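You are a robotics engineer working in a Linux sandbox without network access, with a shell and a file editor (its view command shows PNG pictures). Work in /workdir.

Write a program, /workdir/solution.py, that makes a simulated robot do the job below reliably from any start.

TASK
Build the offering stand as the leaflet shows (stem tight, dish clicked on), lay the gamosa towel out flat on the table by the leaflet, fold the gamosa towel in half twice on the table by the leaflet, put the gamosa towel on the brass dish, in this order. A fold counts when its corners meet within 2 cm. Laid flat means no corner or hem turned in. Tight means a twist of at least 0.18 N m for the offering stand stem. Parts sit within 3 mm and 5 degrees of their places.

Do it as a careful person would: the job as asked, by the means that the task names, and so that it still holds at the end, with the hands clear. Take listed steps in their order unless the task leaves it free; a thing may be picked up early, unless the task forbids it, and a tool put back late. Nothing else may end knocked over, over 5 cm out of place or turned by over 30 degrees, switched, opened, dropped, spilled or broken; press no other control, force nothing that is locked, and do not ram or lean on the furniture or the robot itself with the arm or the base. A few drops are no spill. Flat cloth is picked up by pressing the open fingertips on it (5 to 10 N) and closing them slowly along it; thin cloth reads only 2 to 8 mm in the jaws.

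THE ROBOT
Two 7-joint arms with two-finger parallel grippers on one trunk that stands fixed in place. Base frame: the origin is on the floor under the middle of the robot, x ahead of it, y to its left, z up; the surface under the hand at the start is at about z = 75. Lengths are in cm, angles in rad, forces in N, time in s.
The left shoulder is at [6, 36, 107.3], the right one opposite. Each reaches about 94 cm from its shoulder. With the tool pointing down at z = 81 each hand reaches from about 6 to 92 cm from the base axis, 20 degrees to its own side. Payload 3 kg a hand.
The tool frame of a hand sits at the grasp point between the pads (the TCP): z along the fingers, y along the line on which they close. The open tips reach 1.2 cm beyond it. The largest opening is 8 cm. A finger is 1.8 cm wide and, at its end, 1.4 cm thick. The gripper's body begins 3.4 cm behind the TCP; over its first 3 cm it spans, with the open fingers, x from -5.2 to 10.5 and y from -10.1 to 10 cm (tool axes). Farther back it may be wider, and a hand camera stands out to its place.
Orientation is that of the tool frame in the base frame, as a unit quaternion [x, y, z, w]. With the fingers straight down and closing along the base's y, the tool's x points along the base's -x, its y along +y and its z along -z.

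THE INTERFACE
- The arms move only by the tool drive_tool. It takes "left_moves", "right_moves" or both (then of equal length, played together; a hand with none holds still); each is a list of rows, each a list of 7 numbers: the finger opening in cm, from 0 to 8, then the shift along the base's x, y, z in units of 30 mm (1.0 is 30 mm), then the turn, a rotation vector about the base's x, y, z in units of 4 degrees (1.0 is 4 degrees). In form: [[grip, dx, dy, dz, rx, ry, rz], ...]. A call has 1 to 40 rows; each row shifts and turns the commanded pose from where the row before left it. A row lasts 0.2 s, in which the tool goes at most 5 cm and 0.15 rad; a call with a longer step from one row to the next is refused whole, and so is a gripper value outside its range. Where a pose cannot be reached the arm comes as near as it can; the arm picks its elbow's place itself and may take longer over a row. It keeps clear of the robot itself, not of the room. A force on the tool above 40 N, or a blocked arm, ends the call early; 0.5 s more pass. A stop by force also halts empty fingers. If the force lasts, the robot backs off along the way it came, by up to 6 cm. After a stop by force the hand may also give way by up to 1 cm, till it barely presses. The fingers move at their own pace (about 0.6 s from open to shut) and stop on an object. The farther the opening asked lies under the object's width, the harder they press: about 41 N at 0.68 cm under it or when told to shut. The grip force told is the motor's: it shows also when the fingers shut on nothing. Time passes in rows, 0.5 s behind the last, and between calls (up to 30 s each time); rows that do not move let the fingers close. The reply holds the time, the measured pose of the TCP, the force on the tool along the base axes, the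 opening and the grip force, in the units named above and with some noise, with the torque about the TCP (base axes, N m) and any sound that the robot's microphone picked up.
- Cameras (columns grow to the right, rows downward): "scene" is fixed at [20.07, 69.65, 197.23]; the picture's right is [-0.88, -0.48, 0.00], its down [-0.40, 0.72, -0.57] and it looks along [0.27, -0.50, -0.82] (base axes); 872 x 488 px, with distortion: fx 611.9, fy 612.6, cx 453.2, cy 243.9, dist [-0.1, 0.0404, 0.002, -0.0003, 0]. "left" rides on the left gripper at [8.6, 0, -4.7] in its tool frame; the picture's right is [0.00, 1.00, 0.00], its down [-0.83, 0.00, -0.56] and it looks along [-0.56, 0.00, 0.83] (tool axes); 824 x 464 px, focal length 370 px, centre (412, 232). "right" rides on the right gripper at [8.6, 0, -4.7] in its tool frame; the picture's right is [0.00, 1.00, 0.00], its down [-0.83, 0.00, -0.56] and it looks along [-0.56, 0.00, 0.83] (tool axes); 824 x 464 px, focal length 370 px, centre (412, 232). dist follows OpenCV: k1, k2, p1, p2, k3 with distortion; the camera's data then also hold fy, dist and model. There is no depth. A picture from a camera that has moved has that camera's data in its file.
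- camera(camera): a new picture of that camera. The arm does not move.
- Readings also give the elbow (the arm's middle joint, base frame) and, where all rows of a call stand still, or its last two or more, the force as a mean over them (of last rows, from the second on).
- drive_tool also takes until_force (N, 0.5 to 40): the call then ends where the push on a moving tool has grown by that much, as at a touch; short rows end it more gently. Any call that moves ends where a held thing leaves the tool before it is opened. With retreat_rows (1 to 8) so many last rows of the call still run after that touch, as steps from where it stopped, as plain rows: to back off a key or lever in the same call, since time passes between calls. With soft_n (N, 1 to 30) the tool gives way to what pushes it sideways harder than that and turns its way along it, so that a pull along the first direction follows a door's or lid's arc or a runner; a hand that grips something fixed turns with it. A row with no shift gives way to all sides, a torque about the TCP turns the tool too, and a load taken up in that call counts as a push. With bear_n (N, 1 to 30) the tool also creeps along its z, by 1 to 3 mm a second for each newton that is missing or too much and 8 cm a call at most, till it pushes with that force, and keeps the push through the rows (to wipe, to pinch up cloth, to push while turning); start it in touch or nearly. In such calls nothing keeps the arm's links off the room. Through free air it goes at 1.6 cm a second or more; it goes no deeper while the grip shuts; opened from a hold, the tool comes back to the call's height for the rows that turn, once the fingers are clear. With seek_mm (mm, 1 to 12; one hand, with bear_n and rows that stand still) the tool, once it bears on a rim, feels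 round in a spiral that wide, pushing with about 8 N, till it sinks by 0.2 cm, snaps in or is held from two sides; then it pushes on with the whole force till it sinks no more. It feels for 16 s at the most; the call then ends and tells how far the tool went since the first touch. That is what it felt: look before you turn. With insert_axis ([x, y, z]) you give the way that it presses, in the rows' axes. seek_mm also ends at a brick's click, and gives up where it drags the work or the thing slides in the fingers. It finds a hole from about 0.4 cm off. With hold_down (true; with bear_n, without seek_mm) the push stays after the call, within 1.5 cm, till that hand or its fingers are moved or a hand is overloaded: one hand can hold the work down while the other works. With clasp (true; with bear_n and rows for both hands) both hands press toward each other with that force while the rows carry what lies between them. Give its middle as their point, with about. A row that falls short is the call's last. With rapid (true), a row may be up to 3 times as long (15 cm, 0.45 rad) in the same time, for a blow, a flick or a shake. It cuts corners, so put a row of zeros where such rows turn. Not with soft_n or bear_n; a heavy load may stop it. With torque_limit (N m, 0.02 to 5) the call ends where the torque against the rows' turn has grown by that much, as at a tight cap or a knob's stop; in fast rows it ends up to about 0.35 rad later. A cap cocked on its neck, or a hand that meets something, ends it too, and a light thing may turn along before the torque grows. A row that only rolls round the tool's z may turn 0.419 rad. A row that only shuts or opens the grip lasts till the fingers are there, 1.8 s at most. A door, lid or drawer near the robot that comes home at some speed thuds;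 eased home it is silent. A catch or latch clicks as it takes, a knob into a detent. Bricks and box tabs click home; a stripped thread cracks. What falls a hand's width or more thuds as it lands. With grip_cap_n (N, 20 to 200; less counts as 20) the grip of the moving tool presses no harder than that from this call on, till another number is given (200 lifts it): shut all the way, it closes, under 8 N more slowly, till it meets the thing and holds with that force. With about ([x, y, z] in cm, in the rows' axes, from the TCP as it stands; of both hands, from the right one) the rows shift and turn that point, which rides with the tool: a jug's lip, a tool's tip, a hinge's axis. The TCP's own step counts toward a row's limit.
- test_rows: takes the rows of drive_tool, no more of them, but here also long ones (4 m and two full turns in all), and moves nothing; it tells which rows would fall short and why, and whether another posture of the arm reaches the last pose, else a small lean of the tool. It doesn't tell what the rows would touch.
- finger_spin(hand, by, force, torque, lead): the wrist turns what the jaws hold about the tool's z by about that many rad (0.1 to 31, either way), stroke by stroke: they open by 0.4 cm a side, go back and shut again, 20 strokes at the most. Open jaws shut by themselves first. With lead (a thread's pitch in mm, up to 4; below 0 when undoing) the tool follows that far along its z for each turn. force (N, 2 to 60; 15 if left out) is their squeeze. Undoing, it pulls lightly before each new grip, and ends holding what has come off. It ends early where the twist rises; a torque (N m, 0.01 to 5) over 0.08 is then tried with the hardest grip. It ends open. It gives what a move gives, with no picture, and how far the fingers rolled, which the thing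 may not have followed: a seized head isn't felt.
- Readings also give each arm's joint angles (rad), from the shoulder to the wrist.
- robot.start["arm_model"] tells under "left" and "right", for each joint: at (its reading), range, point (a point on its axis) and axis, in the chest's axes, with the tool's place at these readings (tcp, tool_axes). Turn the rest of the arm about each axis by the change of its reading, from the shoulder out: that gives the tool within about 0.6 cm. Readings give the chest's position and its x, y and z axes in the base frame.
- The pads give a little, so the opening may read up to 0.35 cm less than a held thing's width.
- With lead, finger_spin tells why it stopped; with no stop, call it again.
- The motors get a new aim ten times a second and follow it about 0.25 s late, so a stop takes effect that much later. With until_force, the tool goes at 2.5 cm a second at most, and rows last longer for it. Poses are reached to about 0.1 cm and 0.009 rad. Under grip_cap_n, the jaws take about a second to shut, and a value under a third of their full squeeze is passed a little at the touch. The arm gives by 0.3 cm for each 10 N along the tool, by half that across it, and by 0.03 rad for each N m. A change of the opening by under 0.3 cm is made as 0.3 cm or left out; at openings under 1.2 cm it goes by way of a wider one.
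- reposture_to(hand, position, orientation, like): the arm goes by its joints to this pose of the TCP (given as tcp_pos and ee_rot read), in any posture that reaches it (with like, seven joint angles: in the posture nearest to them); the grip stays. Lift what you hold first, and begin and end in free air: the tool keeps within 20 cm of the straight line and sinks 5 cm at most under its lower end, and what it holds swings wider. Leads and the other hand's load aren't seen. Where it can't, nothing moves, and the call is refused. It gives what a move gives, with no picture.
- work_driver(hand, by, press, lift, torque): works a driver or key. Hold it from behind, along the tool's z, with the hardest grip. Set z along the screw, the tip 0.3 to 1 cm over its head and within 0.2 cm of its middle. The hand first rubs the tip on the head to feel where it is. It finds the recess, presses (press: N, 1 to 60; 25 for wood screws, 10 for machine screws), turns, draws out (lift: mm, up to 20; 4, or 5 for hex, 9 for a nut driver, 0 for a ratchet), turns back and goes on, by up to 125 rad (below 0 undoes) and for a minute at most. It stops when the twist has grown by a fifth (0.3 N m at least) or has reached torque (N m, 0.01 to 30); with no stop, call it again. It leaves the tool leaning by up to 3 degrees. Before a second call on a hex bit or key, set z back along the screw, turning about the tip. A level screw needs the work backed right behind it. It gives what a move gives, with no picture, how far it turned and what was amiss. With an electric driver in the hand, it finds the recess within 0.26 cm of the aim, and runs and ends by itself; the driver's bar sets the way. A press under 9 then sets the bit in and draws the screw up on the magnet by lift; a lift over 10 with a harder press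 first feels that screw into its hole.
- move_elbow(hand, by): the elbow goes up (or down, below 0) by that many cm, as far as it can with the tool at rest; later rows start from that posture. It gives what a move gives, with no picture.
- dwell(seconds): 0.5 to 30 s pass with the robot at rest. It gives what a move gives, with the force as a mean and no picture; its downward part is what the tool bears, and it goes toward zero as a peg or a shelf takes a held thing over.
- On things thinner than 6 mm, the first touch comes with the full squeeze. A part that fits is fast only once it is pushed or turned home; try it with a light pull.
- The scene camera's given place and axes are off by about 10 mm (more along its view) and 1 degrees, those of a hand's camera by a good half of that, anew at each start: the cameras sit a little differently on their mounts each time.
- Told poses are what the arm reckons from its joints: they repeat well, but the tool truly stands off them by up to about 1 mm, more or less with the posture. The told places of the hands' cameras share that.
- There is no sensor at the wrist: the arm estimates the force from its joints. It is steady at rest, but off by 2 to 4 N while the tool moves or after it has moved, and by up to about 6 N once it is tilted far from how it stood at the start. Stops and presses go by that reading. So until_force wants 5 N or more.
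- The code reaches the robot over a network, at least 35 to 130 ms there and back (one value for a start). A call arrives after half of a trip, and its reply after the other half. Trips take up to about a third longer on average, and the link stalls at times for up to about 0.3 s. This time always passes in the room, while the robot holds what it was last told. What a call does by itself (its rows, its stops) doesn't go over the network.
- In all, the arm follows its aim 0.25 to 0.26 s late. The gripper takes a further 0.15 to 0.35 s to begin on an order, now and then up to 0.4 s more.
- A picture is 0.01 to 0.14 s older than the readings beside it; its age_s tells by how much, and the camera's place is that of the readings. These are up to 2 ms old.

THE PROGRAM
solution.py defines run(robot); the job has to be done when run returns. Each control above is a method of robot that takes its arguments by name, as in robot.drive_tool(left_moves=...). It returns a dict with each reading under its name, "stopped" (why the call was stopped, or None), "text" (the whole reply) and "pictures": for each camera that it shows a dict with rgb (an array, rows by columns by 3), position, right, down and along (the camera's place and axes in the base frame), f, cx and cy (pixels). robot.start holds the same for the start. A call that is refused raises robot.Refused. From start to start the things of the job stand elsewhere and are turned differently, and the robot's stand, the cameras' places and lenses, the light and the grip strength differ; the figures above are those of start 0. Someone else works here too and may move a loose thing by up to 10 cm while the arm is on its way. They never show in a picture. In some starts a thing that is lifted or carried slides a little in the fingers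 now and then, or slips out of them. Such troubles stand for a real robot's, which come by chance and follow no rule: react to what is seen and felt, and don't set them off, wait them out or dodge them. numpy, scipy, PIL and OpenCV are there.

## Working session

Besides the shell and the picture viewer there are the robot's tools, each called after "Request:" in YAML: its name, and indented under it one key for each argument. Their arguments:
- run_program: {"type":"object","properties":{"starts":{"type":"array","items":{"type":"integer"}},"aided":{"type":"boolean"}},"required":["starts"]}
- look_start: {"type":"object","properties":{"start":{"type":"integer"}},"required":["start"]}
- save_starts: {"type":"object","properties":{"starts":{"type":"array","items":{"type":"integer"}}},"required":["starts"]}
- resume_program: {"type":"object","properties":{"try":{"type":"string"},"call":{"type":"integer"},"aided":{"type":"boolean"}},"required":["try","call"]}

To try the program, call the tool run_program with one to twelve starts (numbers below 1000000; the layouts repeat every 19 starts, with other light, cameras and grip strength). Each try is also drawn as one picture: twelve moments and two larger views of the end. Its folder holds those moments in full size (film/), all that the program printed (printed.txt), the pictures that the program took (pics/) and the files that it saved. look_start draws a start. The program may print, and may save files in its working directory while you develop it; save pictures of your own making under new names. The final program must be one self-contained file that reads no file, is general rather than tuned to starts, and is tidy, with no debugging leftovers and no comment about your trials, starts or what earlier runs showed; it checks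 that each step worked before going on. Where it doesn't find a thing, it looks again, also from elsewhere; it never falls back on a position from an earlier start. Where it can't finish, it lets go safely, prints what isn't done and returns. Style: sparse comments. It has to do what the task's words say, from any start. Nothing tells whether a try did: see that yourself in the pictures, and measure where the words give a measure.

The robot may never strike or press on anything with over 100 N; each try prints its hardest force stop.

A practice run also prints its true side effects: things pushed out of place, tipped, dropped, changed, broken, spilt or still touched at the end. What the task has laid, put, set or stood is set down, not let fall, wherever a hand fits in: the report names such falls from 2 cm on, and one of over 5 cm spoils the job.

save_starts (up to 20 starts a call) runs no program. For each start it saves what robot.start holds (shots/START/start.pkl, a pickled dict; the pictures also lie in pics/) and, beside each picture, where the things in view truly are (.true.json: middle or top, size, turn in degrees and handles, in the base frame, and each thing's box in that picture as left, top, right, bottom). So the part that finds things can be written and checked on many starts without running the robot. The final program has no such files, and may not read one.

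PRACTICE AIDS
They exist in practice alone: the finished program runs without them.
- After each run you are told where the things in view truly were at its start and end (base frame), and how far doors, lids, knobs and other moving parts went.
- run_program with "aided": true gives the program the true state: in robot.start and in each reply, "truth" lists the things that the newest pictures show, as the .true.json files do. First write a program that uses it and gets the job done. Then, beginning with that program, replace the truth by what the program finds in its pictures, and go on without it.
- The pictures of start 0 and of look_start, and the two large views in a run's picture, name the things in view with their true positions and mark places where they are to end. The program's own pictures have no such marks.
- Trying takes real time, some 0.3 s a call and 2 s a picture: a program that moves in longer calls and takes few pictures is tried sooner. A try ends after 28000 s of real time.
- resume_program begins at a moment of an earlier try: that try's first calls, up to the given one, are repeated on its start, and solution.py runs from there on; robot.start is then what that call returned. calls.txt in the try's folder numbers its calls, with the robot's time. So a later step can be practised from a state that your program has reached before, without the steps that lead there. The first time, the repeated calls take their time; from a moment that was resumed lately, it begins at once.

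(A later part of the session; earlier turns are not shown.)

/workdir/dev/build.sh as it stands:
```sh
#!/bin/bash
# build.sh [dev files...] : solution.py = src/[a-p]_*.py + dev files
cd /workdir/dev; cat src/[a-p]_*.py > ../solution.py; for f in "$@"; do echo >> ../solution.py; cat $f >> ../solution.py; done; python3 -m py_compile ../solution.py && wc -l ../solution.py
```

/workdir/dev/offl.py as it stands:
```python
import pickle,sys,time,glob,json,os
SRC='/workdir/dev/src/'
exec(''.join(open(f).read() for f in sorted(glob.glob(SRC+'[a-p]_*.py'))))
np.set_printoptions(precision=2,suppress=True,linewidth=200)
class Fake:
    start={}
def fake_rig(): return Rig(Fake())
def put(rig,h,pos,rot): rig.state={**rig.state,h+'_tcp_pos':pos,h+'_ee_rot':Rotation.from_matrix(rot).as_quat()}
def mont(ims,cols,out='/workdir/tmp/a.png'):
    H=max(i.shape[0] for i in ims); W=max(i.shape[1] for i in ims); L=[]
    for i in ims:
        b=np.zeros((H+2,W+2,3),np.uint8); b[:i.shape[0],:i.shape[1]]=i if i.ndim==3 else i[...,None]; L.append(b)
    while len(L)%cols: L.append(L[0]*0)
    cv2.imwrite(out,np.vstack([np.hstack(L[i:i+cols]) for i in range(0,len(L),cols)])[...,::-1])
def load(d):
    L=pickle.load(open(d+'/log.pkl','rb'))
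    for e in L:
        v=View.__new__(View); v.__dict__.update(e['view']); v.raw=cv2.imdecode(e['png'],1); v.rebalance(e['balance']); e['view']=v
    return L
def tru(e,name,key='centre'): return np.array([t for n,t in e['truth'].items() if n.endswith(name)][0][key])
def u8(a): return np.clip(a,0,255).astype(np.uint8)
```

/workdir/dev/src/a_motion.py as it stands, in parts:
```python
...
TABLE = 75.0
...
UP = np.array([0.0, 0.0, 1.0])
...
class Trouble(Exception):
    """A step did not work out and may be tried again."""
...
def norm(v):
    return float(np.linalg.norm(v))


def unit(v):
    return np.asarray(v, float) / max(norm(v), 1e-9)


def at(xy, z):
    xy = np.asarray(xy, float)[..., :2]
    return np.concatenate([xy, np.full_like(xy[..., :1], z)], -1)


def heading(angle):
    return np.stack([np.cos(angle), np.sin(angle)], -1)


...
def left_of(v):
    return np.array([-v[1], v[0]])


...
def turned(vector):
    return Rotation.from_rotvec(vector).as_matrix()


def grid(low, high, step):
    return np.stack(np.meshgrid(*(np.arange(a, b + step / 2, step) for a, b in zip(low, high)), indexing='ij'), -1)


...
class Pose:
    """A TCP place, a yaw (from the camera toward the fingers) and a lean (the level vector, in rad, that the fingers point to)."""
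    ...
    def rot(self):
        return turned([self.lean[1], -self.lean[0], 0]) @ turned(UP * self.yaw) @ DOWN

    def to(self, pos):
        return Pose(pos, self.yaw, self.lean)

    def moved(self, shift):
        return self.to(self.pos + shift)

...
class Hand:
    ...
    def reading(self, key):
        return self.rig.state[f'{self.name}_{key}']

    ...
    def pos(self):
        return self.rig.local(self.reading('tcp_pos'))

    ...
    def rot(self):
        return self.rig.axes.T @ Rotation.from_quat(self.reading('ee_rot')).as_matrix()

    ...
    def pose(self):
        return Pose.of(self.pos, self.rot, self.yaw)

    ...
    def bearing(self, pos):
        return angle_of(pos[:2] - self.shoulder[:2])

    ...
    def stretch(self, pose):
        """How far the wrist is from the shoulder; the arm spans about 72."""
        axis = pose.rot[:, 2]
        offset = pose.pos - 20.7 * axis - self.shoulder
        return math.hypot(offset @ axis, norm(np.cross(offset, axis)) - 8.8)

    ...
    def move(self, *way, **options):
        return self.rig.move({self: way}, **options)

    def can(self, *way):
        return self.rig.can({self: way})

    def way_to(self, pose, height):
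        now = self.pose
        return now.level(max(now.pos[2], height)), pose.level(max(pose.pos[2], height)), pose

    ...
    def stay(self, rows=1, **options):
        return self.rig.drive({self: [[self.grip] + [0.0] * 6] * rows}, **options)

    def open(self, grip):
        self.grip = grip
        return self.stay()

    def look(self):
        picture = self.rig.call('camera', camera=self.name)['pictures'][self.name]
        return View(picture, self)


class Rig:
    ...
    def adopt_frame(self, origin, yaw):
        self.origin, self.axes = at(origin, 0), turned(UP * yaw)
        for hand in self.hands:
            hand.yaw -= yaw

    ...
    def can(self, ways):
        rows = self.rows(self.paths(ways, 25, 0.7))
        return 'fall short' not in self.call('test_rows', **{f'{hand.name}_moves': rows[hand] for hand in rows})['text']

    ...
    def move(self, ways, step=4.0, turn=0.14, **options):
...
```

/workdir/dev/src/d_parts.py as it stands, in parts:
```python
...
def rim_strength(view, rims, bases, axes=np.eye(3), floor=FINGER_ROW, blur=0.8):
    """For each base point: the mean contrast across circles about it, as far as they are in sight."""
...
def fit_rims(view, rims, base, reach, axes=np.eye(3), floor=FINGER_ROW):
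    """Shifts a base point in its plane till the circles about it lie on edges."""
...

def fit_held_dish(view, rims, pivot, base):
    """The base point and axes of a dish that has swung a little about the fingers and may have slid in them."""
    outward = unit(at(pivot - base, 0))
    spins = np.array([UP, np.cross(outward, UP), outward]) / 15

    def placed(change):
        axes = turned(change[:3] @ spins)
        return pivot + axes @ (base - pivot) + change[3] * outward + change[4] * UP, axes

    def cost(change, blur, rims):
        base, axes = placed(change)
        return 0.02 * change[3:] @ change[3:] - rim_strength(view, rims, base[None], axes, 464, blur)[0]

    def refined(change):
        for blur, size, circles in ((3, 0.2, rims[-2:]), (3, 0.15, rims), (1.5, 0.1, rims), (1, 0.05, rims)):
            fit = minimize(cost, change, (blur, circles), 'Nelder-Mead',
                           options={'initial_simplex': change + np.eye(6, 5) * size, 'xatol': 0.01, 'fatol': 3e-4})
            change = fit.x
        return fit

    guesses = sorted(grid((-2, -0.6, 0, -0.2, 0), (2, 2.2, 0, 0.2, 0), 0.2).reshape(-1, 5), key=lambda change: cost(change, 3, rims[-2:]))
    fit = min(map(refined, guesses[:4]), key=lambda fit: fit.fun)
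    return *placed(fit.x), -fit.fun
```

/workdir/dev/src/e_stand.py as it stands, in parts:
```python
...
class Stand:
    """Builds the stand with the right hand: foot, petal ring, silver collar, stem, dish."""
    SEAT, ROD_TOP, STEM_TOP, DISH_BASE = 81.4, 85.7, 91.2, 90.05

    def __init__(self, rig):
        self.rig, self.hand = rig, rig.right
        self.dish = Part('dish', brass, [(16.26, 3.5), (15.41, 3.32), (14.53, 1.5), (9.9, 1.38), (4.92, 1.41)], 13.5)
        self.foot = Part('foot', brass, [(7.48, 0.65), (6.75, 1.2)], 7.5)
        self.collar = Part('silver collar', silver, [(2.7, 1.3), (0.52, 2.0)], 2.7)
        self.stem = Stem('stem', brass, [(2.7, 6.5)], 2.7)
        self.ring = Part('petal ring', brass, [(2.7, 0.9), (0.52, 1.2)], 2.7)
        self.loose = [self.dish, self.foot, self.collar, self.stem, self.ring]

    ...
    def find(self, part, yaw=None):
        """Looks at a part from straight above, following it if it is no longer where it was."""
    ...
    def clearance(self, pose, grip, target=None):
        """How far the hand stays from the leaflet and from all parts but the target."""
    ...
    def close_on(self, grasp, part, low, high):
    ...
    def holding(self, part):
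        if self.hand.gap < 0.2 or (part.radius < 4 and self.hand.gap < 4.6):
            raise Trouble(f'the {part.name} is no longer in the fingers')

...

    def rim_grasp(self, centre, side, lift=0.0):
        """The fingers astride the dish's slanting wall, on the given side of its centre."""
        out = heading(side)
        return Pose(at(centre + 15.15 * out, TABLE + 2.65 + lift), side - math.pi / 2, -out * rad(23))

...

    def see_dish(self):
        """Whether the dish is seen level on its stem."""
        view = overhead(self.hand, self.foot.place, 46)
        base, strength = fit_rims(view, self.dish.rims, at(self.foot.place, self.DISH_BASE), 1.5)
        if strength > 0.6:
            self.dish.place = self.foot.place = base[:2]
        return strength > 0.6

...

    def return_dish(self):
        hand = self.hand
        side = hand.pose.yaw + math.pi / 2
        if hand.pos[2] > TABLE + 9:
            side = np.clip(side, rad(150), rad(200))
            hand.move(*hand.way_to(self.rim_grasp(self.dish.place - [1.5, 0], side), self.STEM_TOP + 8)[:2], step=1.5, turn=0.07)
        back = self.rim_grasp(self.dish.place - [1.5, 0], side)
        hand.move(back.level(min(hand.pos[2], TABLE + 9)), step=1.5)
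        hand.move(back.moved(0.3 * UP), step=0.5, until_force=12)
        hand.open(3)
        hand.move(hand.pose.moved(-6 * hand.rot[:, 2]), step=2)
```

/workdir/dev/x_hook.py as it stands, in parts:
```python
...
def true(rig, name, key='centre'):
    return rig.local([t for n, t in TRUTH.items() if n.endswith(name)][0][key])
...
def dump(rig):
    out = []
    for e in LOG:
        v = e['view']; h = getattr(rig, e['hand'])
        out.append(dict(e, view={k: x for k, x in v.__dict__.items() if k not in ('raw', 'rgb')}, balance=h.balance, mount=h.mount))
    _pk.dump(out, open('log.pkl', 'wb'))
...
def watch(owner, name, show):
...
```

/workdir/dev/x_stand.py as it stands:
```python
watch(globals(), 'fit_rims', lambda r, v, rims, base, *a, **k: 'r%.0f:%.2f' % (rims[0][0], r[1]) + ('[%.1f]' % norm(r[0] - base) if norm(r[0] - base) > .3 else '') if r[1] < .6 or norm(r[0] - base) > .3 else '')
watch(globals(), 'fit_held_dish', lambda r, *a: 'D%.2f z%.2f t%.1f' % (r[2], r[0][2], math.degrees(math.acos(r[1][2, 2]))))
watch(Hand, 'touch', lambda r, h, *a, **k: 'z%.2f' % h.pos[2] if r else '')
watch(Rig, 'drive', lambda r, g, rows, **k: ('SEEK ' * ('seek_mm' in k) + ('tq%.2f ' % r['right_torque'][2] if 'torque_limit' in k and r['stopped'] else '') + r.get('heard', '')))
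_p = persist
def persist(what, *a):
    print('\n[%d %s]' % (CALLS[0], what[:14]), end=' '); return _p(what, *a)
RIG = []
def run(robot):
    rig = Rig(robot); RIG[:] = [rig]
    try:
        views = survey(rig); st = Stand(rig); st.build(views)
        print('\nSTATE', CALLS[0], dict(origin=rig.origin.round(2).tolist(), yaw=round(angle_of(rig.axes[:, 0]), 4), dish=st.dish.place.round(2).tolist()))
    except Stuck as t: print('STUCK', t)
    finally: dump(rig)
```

View /workdir/tmp/a.png

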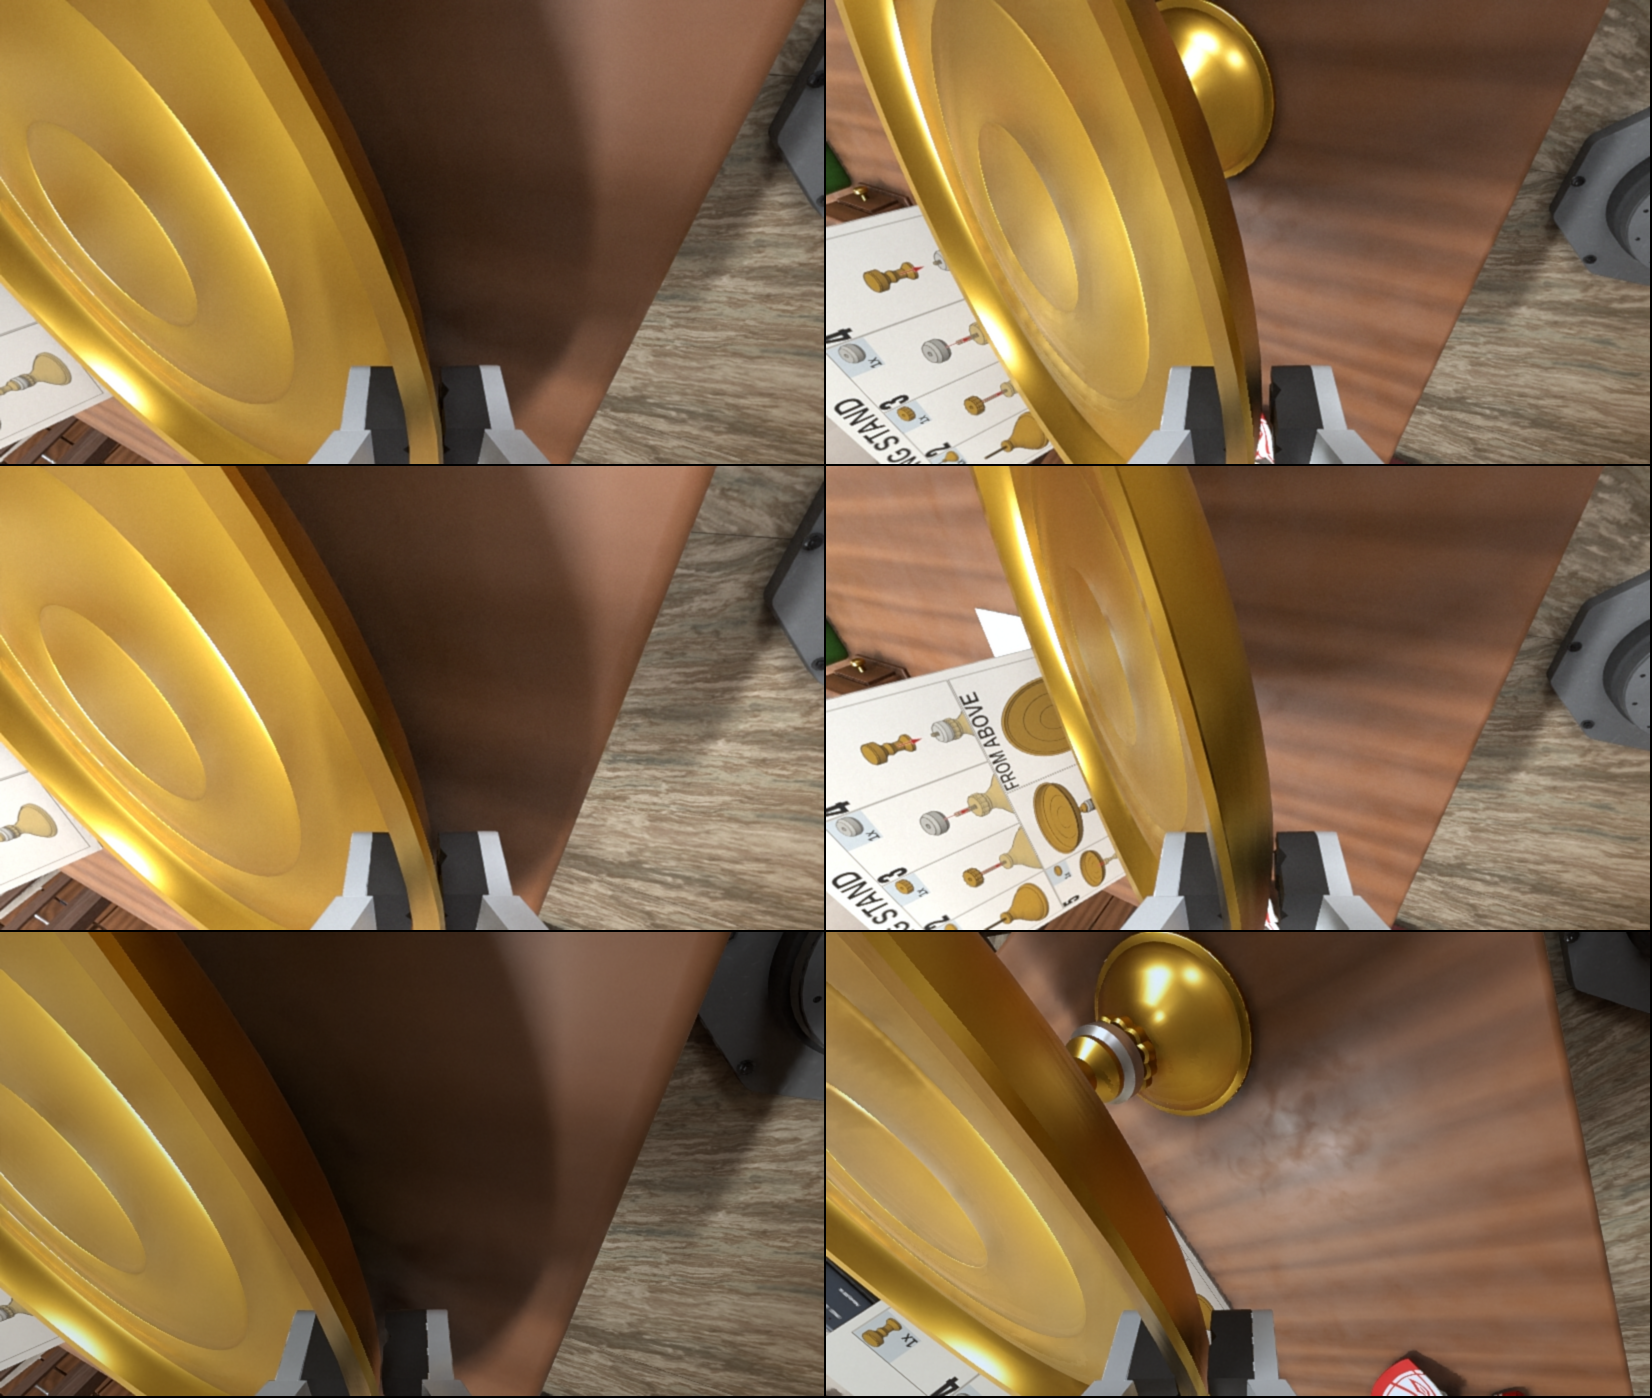

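```bash
cd /workdir/dev; cat > mkres.py <<'E'
# mkres.py run_dir : writes x_res.py with restore(robot) for resumed programs
import pickle,sys,numpy as np,math
L=pickle.load(open('/workdir/runs/'+sys.argv[1]+'/log.pkl','rb'))
o,ax=L[-1]['frame']; H={e['hand']:(np.round(e['mount'],5).tolist(),np.round(e['balance'],4).tolist()) for e in L}
if len(H)<2:
    old=eval(open('/workdir/dev/x_res.py').read().split('\n')[0][6:]); H={**old[2],**H}
open('/workdir/dev/x_res.py','w').write('''RES = %r
def restore(robot):
    rig = Rig(robot); RIG[:] = [rig]; rig.adopt_frame(np.array(RES[0]), RES[1])
    for h in rig.hands:
        h.mount, h.balance = map(np.array, RES[2][h.name]); h.grip = 0 if h.gap < 1 else h.gap
        h.yaw = h.bearing(h.pos) + h.side * h.reading('joint angles')[6]
    return rig
'''%((np.round(o[:2],3).tolist(),round(math.atan2(ax[1,0],ax[0,0]),5),H),))
E
echo "RIG = []" >> x_hook.py; sed -i '/^RIG = \[\]$/d' x_stand.py
python3 mkres.py 051_start114; cat > x_e1.py <<'E'
def run(robot):
    rig = restore(robot); st = Stand(rig); hand = st.hand; dish = st.dish
    dish.place = np.array([22., -4]); st.foot.place = np.array([26., -29]); st.loose = [dish, st.foot]
    def grasp_at(c, side, z, lean, r): return Pose(at(c + r * heading(side), TABLE + z), side - math.pi / 2, -heading(side) * rad(lean))
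    for z, lean, r in ((2.95, 23, 15.42), (3.2, 23, 15.55), (2.75, 23, 15.35), (2.95, 30, 15.42), (2.95, 16, 15.42)):
        st.find(dish); hand.grip = 3
        g = grasp_at(dish.place, math.pi, z, lean, r)
        hand.move(*hand.way_to(g.moved(-8 * g.rot[:, 2]), 98)); st.close_on(g, dish, 0.2, 2)
        print('\n', z, lean, 'gap', hand.gap, 'F', hand.reading('grip_force'), end=' ')
        hand.move(g.moved(5 * UP), step=0.6)
        for k in range(5):
            hand.look(); t = TRUTH['brass dish']
            print('| %.2f %s %.1f' % (hand.gap, t['tilt'], true(rig, 'dish')[2] - hand.pos[2]), end=' ')
            hand.move(hand.pose.moved([0, 1.5 * (-1) ** k, 0]), step=2); hand.stay(5)
        print(hand.force, hand.reading('torque'))
        hand.move(g.moved(0.1 * UP), step=0.6); hand.open(3); hand.move(hand.pose.moved(-8 * hand.rot[:, 2]), step=2)
E
./build.sh x_hook.py x_res.py x_e1.py
```

```text
1047 ../solution.py
```

Request:
resume_program:
  try: "051_start114"
  call: 153
  aided: true

```text
start 114: the program ran to its end; ended at 421 s after 140 calls; force stops 0; side effects: none; picture: runs/052_start114/film.png
truly, at the start (base frame, cm): offering stand foot middle [77.1, -29.2, 80.3], turned -91.0 degrees; petal ring middle [59.9, -17.0, 75.6], turned -21.0 degrees; silver collar middle [61.4, -27.8, 76.0], turned -9.0 degrees; offering stand stem middle [60.2, -37.5, 77.4], turned -160.0 degrees; brass dish middle [74.0, -4.0, 76.7], turned -90.0 degrees; gamosa towel middle [67.5, 26.8, 76.9], its own corners [[61.2, 30.7, 76.1], [61.1, 17.8, 78.3], [70.0, 12.1, 76.1], [73.4, 31.9, 75.1]], 28% lying open; table by the leaflet top [74.5, 0.0, 75.0], turned -90.0 degrees; brass dish top [74.0, -4.0, 76.5], turned -90.0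 degrees
truly, at the end (base frame, cm): offering stand foot middle [78.1, -28.8, 80.3], turned -115.0 degrees; petal ring middle [78.1, -28.8, 82.0], turned -43.0 degrees; silver collar middle [78.1, -28.7, 83.6], turned -32.0 degrees; offering stand stem middle [78.1, -28.8, 87.9], turned -157.0 degrees; brass dish middle [74.6, -1.4, 76.7], turned -80.0 degrees; gamosa towel middle [67.5, 26.8, 76.9], its own corners [[61.2, 30.7, 76.1], [61.1, 17.8, 78.3], [69.9, 12.1, 76.0], [73.4, 31.9, 75.1]], 28% lying open; table by the leaflet top [74.5, 0.0, 75.0], turned -90.0 degrees; brass dish top [74.6, -1.4, 76.5], turned -80.0 degrees; offering stand leaflet middle [100.0, 0.0, 88.3], turned -90.0 degrees

 2.95 23 gap 0.64 F 38.0 | 0.70 2 -1.7 | 0.70 2 -1.7 | 0.70 2 -1.7 | 0.70 2 -1.7 | 0.70 2 -1.8 [-0.64 -1.8  -3.08] [-0.01, 0.95, 0.09]

 3.2 23 gap 0.56 F 38.1 | 0.84 12 -4.6 | 0.84 12 -4.7 | 0.84 12 -4.6 | 0.84 12 -4.7 | 0.84 12 -4.6 [ 0.5  -1.86 -3.09] [-0.04, 0.77, 0.15]

 2.75 23 gap 0.5 F 38.4 | 0.60 3 -1.7 | 0.64 4 -2.0 | 0.68 5 -2.3 | 0.70 6 -2.6 | 0.72 7 -2.8 [ 0.48 -1.63 -3.31] [0.04, 0.81, 0.15]

 2.95 30 gap 0.64 F 38.0 | 0.78 1 -1.5 | 0.80 2 -1.8 | 0.82 3 -1.9 | 0.88 5 -2.7 | 1.06 12 -4.4 [ 1.67 -2.1  -4.43] [0.08, 1.01, 0.06]

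 2.95 16 gap 0.5 F 38.8 | 0.58 11 -4.2 | 0.60 12 -4.3 | 0.60 12 -4.4 | 0.60 12 -4.3 | 0.60 12 -4.4 [ 0.71 -1.45 -4.21] [0.09, 0.99, 0.22]
```

```bash
cd /workdir/dev
python3 - <<'E'
s=open('src/d_parts.py').read()
a=s.index('def fit_held_dish'); b=s.index("    def cost(change, blur, rims):")
s=s[:a]+'''def fit_held_dish(view, rims, pivot, base, axes):
    """The base point and axes of a dish that has swung a little about the fingers and may have slid in them."""
    def placed(change):
        spin = turned(axes @ change[:3] / 15)
        return pivot + spin @ (base - pivot) + axes @ [change[3], 0, change[4]], spin @ axes

'''+s[b:]
s=s.replace('''        base, axes = placed(change)
        return 0.02 * change[3:] @ change[3:] - rim_strength(view, rims, base[None], axes, 464, blur)[0]''','''        point, frame = placed(change)
        return 0.02 * change[3:] @ change[3:] - rim_strength(view, rims, point[None], frame, 464, blur)[0]''')
s=s.replace("guesses = sorted(grid((-2, -0.6, 0, -0.2, 0), (2, 2.2, 0, 0.2, 0), 0.2).reshape(-1, 5), key=lambda change: cost(change, 3, rims[-2:]))","guesses = grid((-0.4, -2.6, -2, 0, 0), (0.4, 0.6, 2, 0, 0), 0.2).reshape(-1, 5) * [3, 1, 1, 1, 1]\n    guesses = sorted(guesses, key=lambda change: cost(change, 3, rims[-2:]))")
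s=s.replace("guesses[:4]","guesses[:6]")
open('src/d_parts.py','w').write(s)

s=open('src/e_stand.py').read()
s=s.replace("    SEAT, ROD_TOP, STEM_TOP, DISH_BASE = 81.4, 85.7, 91.2, 90.05\n","    SEAT, ROD_TOP, STEM_TOP, DISH_BASE = 81.4, 85.7, 91.2, 90.05\n    HANG, CARRY = rad(45), 104.0\n")
a=s.index("    def rim_grasp("); b=s.index("    def see_dish(self):")
s=s[:a]+'''    def rim_grasp(self, base, side, tilt=0.0):
        """The fingers astride the slanting wall of a dish whose other side hangs down by tilt."""
        out = heading(side)
        return Pose(base + turned(at(-tilt * left_of(out), 0)) @ at(15.4 * out, 2.95), side - math.pi / 2, out * (tilt - rad(23)))

    def tipping_way(self, side):
        """Tips the dish up over its far edge and lifts it: held level, it would pry the fingers open."""
        way = []
        for part in np.linspace(0, 1, 5):
            tilt = part * self.HANG
            shift = heading(side) * (14.5 * (math.cos(tilt) - 1) + 2.5 * part) - [1.5 * (part > 0), 0]
            way.append(self.rim_grasp(at(self.dish.place + shift, TABLE + 14.5 * math.sin(tilt)), side, tilt))
        return way + [self.rim_grasp(at(self.dish.place + shift, self.CARRY), side, self.HANG)]

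    def levelling_way(self, place, side):
        """Brings the hanging dish down over the stem, level by the time that the stem takes its weight."""
        return [self.rim_grasp(at(place, self.STEM_TOP + height), side, part * self.HANG) for part, height in
                ((1, self.CARRY - self.STEM_TOP), (1, 4.5), (0.75, 3.2), (0.5, 2.3), (0.25, 1.5), (0, 0.6), (0, -1.3))]

    def place_dish(self):
        hand, dish, foot = self.hand, self.dish, self.foot
        self.find(foot)
        self.find(dish)
        hand.grip = 3.0
        plans = []
        for first, last in itertools.product(np.radians(np.arange(135, 230, 15)), np.radians(np.arange(120, 250, 15))):
            up, down = self.tipping_way(first), self.levelling_way(foot.place, last)
            cost = (sum(max(abs(hand.stretch(pose) - 48) - 10, 0) for pose in (up[0], up[-1], down[0], down[-1]))
                    + 3 * abs(first - math.pi) + 2 * abs(last - first) + 10 * max(2 - self.clearance(up[0], 3, dish), 0))
            plans.append((cost, last, up, down))
        for _, side, up, down in sorted(plans, key=lambda plan: plan[0])[:12]:
            way = hand.way_to(up[0].moved(-8 * up[0].rot[:, 2]), 98)
            if hand.can(*way, *up, *down):
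                break
        else:
            raise Trouble('the dish is out of reach')
        hand.move(*way)
        base, strength = fit_rims(hand.look(), dish.rims, at(dish.place, TABLE), 1.2)
        if strength < 0.4 or norm(base[:2] - dish.place) > 0.6:
            raise Trouble('the dish has moved')
        self.close_on(up[0], dish, 0.3, 0.9)
        hand.move(*up[1:-1], step=1.5, turn=0.07)
        self.dish_swing()
        hand.move(up[-1], down[0], step=2, turn=0.07)
        down = self.levelling_way(foot.place - self.dish_swing(), side)
        hand.move(*down[1:-1], step=1.5, turn=0.1)
        hand.move(down[-1], step=0.4, until_force=16)
        self.loose.remove(dish)
        hand.open(3)
        hand.move(hand.pose.moved(-8 * hand.rot[:, 2]), step=2)

    def dish_swing(self):
        """How far the middle of the held dish has swung aside."""
        self.holding(self.dish)
        pivot, axes = self.hand.pos, self.hand.rot @ turned([rad(-23), 0, 0]) @ [[0, 1, 0], [1, 0, 0], [0, 0, -1]]
        base, seen, strength = fit_held_dish(self.hand.look(), self.dish.rims, pivot, pivot - axes @ [15.4, 0, 2.95], axes)
        if strength < 0.45 or seen[:, 2] @ axes[:, 2] < math.cos(rad(12)):
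            raise Trouble('the dish hangs askew in the fingers')
        return (base - pivot) @ axes[:, 1] * axes[:2, 1]

'''+s[b:]
a=s.index("    def return_dish(self):")
s=s[:a]+'''    def return_dish(self):
        hand = self.hand
        side = hand.pose.yaw + math.pi / 2
        way = self.tipping_way(side)
        if norm(hand.pos[:2] - way[-1].pos[:2]) > 8 and hand.pos[2] > self.STEM_TOP:
            way = self.tipping_way(np.clip(side, rad(135), rad(210)))
            hand.move(way[-1].to(at(hand.pos, way[-1].pos[2])), way[-1], step=2, turn=0.07)
        hand.move(*[pose for pose in way[:0:-1] if pose.pos[2] < hand.pos[2] + 1], way[0].moved([-1.5, 0, 0.2]), step=1.5, turn=0.07)
        hand.open(3)
        hand.move(hand.pose.moved(-6 * hand.rot[:, 2]), step=2)
'''
open('src/e_stand.py','w').write(s)
E
cat > t_x.py <<'E'
exec(open('offl.py').read())
class R: right=None
st=Stand(R)
for side,t in ((math.pi,0),(2.3,.7)):
    g=st.rim_grasp(np.zeros(3),side,t); ax=g.rot@turned([rad(-23),0,0])@[[0,1,0],[1,0,0],[0,0,-1]]
    print(ax,heading(side),g.pos-ax@[15.4,0,2.95],np.linalg.det(ax))
E
python3 t_x.py
```

```text
[[-1. -0. -0.]
 [ 0. -1. -0.]
 [ 0. -0.  1.]] [-1.  0.] [-0. -0.  0.] 0.9999999999999998
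[[-0.51 -0.75  0.43]
 [ 0.57 -0.67 -0.48]
 [ 0.64  0.    0.76]] [-0.67  0.75] [-0.  0.  0.] 0.9999999999999993
```

```bash
cd /workdir/dev; cat > x_e2.py <<'E'
CAP = 30
def run(robot):
    rig = restore(robot); st = Stand(rig); hand = st.hand; dish = st.dish
    dish.place = np.array([22., -4]); st.foot.place = np.array([26., -29]); st.loose = [dish, st.foot]
    if CAP: hand.stay(grip_cap_n=CAP)
    def show(r, h, *a, **k):
        if h.grip == 0 and .2 < h.gap < 2: return 'g%.2f' % h.gap
    watch(Hand, 'move', show)
    _op = Hand.open
    def op(h, g):
        if h.grip == 0 and h.pos[2] > 90 and h.gap > .2:
            h.look(); print('\nbefore release', true(rig, 'dish'), TRUTH['brass dish']['tilt'], true(rig, 'foot'), h.pos, h.force)
        return _op(h, g)
    Hand.open = op
    try: persist('dish', st.mount_dish, st.recover, 2)
    finally: dump(rig)
E
./build.sh x_hook.py x_stand.py x_res.py x_e2.py
```

```text
1064 ../solution.py
```

Request:
resume_program:
  try: "051_start114"
  call: 153
  aided: true

```text
start 114: the program crashed; ended at 274 s after 50 calls; force stops 0; side effects: none; picture: runs/053_start114/film.png
truly, at the start (base frame, cm): offering stand foot middle [77.1, -29.2, 80.3], turned -91.0 degrees; petal ring middle [59.9, -17.0, 75.6], turned -21.0 degrees; silver collar middle [61.4, -27.8, 76.0], turned -9.0 degrees; offering stand stem middle [60.2, -37.5, 77.4], turned -160.0 degrees; brass dish middle [74.0, -4.0, 76.7], turned -90.0 degrees; gamosa towel middle [67.5, 26.8, 76.9], its own corners [[61.2, 30.7, 76.1], [61.1, 17.8, 78.3], [70.0, 12.1, 76.1], [73.4, 31.9, 75.1]], 28% lying open; table by the leaflet top [74.5, 0.0, 75.0], turned -90.0 degrees; brass dish top [74.0, -4.0, 76.5], turned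 -90.0 degrees
truly, at the end (base frame, cm): offering stand foot middle [78.1, -28.8, 80.3], turned -115.0 degrees; petal ring middle [78.1, -28.8, 82.0], turned -43.0 degrees; silver collar middle [78.1, -28.7, 83.6], turned -32.0 degrees; offering stand stem middle [78.1, -28.8, 87.9], turned -157.0 degrees; brass dish middle [74.0, -4.0, 76.7], turned -90.0 degrees; gamosa towel middle [67.5, 26.8, 76.9], its own corners [[61.2, 30.7, 76.1], [61.1, 17.8, 78.3], [70.0, 12.1, 76.1], [73.4, 31.9, 75.1]], 28% lying open; table by the leaflet top [74.5, 0.0, 75.0], turned -90.0 degrees; brass dish top [74.0, -4.0, 76.5], turned -90.0 degrees; offering stand leaflet middle [100.0, 0.0, 88.3], turned -90.0 degrees

[1 dish] Could not dish: the dish is out of reach.
Could not dish: the dish is out of reach.
Traceback (most recent call last):
  File "solution.py", line 1063, in run
    try: persist('dish', st.mount_dish, st.recover, 2)
         ~~~~~~~^^^^^^^^^^^^^^^^^^^^^^^^^^^^^^^^^^^^^^
  File "solution.py", line 1032, in persist
    print('\n[%d %s]' % (CALLS[0], what[:14]), end=' '); return _p(what, *a)
                                                                ~~^^^^^^^^^^
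  File "solution.py", line 615, in persist
    raise Stuck(what)
<run_path>.Stuck: dish
```

```bash
cd /workdir/dev; cat > t_x.py <<'E'
exec(open('offl.py').read())
rig=fake_rig(); rig.adopt_frame(np.array([52.,0]),0); st=Stand(rig); h=rig.right
st.dish.place=np.array([22.,-4])
for side in (150,180,210,225):
    print(side,[ (round(h.stretch(p)),round(p.pos[2])) for p in st.tipping_way(rad(side))+st.levelling_way(np.array([26.,-29]),rad(side))])
import pickle
O=set()
for i in range(19):
    t=json.load(open(glob.glob('/workdir/shots/%d/pics/*scene*.true.json'%i)[0])) if glob.glob('/workdir/shots/%d/pics/*scene*.true.json'%i) else None
    for x in (t if isinstance(t,list) else t.get('things',[])):
        if x['name'].startswith('table by'): print(i,x.get('top') or x.get('centre'),end='; ')
E
python3 t_x.py
```

```text
150 [(57, 78), (56, 84), (58, 89), (62, 94), (67, 98), (72, 117), (70, 117), (67, 109), (61, 105), (55, 102), (50, 99), (47, 95), (47, 93)]
180 [(48, 78), (49, 84), (53, 89), (60, 94), (67, 98), (73, 117), (71, 117), (67, 109), (60, 105), (53, 102), (46, 99), (41, 95), (41, 93)]
210 [(46, 78), (46, 84), (52, 89), (59, 94), (68, 98), (74, 117), (71, 117), (67, 109), (60, 105), (54, 102), (48, 99), (44, 95), (44, 93)]
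225 [(47, 78), (48, 84), (53, 89), (59, 94), (68, 98), (74, 117), (70, 117), (67, 109), (61, 105), (56, 102), (51, 99), (48, 95), (48, 93)]
0 [74.5, 0.0, 75.0]; 1 [69.5, -5.0, 75.0]; 2 [64.5, 0.0, 75.0]; 3 [74.5, 0.0, 75.0]; 4 [59.5, -5.0, 75.0]; 5 [59.5, -10.0, 75.0]; 6 [69.5, -5.0, 75.0]; 7 [54.5, -5.0, 75.0]; 8 [54.5, 0.0, 75.0]; 9 [49.5, -5.0, 75.0]; 10 [54.5, 0.0, 75.0]; 11 [66.8, -10.3, 75.0]; 12 [74.5, 0.0, 75.0]; 13 [59.5, 10.0, 75.0]; 14 [74.5, 0.0, 75.0]; 15 [49.5, -5.0, 75.0]; 16 [59.5, 0.0, 75.0]; 17 [49.5, -5.0, 75.0]; 18 [69.5, -5.0, 75.0]; 
```

```bash
cd /workdir/dev; python3 - <<'E'
s=open('src/e_stand.py').read()
s=s.replace("    HANG, CARRY = rad(45), 104.0\n","    HANG = rad(40)\n")
s=s.replace("return way + [self.rim_grasp(at(self.dish.place + shift, self.CARRY), side, self.HANG)]","return way + [self.rim_grasp(at(self.dish.place + shift - [2, 0], self.carry_height(side)), side, self.HANG)]")
s=s.replace('''    def tipping_way(self, side):''','''    def carry_height(self, side):
        return self.STEM_TOP + 7 + 10 * max(heading(side) @ unit(self.dish.place - self.foot.place), 0)

    def tipping_way(self, side):''')
s=s.replace("((1, self.CARRY - self.STEM_TOP), (1, 4.5), (0.75, 3.2), (0.5, 2.3), (0.25, 1.5), (0, 0.6), (0, -1.3))]","((1, self.carry_height(side) - self.STEM_TOP), (1, 4), (0.75, 3), (0.5, 2.2), (0.25, 1.4), (0, 0.6), (0, -1.3))]")
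s=s.replace("sum(max(abs(hand.stretch(pose) - 48) - 10, 0) for pose in (up[0], up[-1], down[0], down[-1]))","sum(max(abs(hand.stretch(pose) - 52) - 14, 0) for pose in (up[0], up[-1], down[0], down[-1]))")
open('src/e_stand.py','w').write(s)
E
sed -i 's/^st.dish.place=.*/st.dish.place=np.array([22.,-4]); st.foot.place=np.array([26.,-29])/' t_x.py; python3 t_x.py | head -4; ./build.sh x_hook.py x_stand.py x_res.py x_e2.py
```

```text
150 [(57, 78), (56, 83), (58, 88), (61, 93), (64, 96), (69, 117), (68, 117), (64, 107), (59, 104), (54, 101), (50, 98), (47, 95), (47, 93)]
180 [(48, 78), (48, 83), (52, 88), (57, 93), (64, 96), (66, 112), (66, 112), (64, 107), (57, 104), (51, 101), (45, 98), (41, 95), (41, 93)]
210 [(46, 78), (46, 83), (50, 88), (56, 93), (63, 96), (66, 110), (65, 110), (64, 107), (58, 104), (53, 101), (48, 98), (44, 95), (44, 93)]
225 [(47, 78), (47, 83), (51, 88), (57, 93), (64, 96), (66, 110), (66, 110), (65, 107), (60, 104), (55, 101), (51, 98), (48, 95), (48, 93)]
1067 ../solution.py
```

Request:
resume_program:
  try: "051_start114"
  call: 153
  aided: true

```text
start 114: the program ran to its end; ended at 301 s after 35 calls; force stops 0; side effects: none; picture: runs/054_start114/film.png
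truly, at the start (base frame, cm): offering stand foot middle [77.1, -29.2, 80.3], turned -91.0 degrees; petal ring middle [59.9, -17.0, 75.6], turned -21.0 degrees; silver collar middle [61.4, -27.8, 76.0], turned -9.0 degrees; offering stand stem middle [60.2, -37.5, 77.4], turned -160.0 degrees; brass dish middle [74.0, -4.0, 76.7], turned -90.0 degrees; gamosa towel middle [67.5, 26.8, 76.9], its own corners [[61.2, 30.7, 76.1], [61.1, 17.8, 78.3], [70.0, 12.1, 76.1], [73.4, 31.9, 75.1]], 28% lying open; table by the leaflet top [74.5, 0.0, 75.0], turned -90.0 degrees; brass dish top [74.0, -4.0, 76.5], turned -90.0 degrees
truly, at the end (base frame, cm): offering stand foot middle [78.1, -28.7, 80.3], turned -115.0 degrees; brass dish middle [78.1, -28.7, 91.8], turned -89.0 degrees; gamosa towel middle [67.5, 26.8, 76.9], its own corners [[61.2, 30.7, 76.1], [61.1, 17.8, 78.3], [70.0, 12.1, 76.1], [73.4, 31.9, 75.1]], 28% lying open; table by the leaflet top [74.5, 0.0, 75.0], turned -90.0 degrees; brass dish top [78.1, -28.7, 91.5], turned -89.0 degrees; offering stand leaflet middle [100.0, 0.0, 88.3], turned -90.0 degrees

[1 dish] g0.64 D0.52 z84.12 t41.1 g0.64 D0.55 z99.69 t40.4 g0.74 g0.64 
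before release [ 26.2 -28.7  91.9] 0 [ 26.1 -28.7  80.3] [ 10.59 -28.96  93.15] [-5.  -3.1  3.6]
z92.99 snap
```

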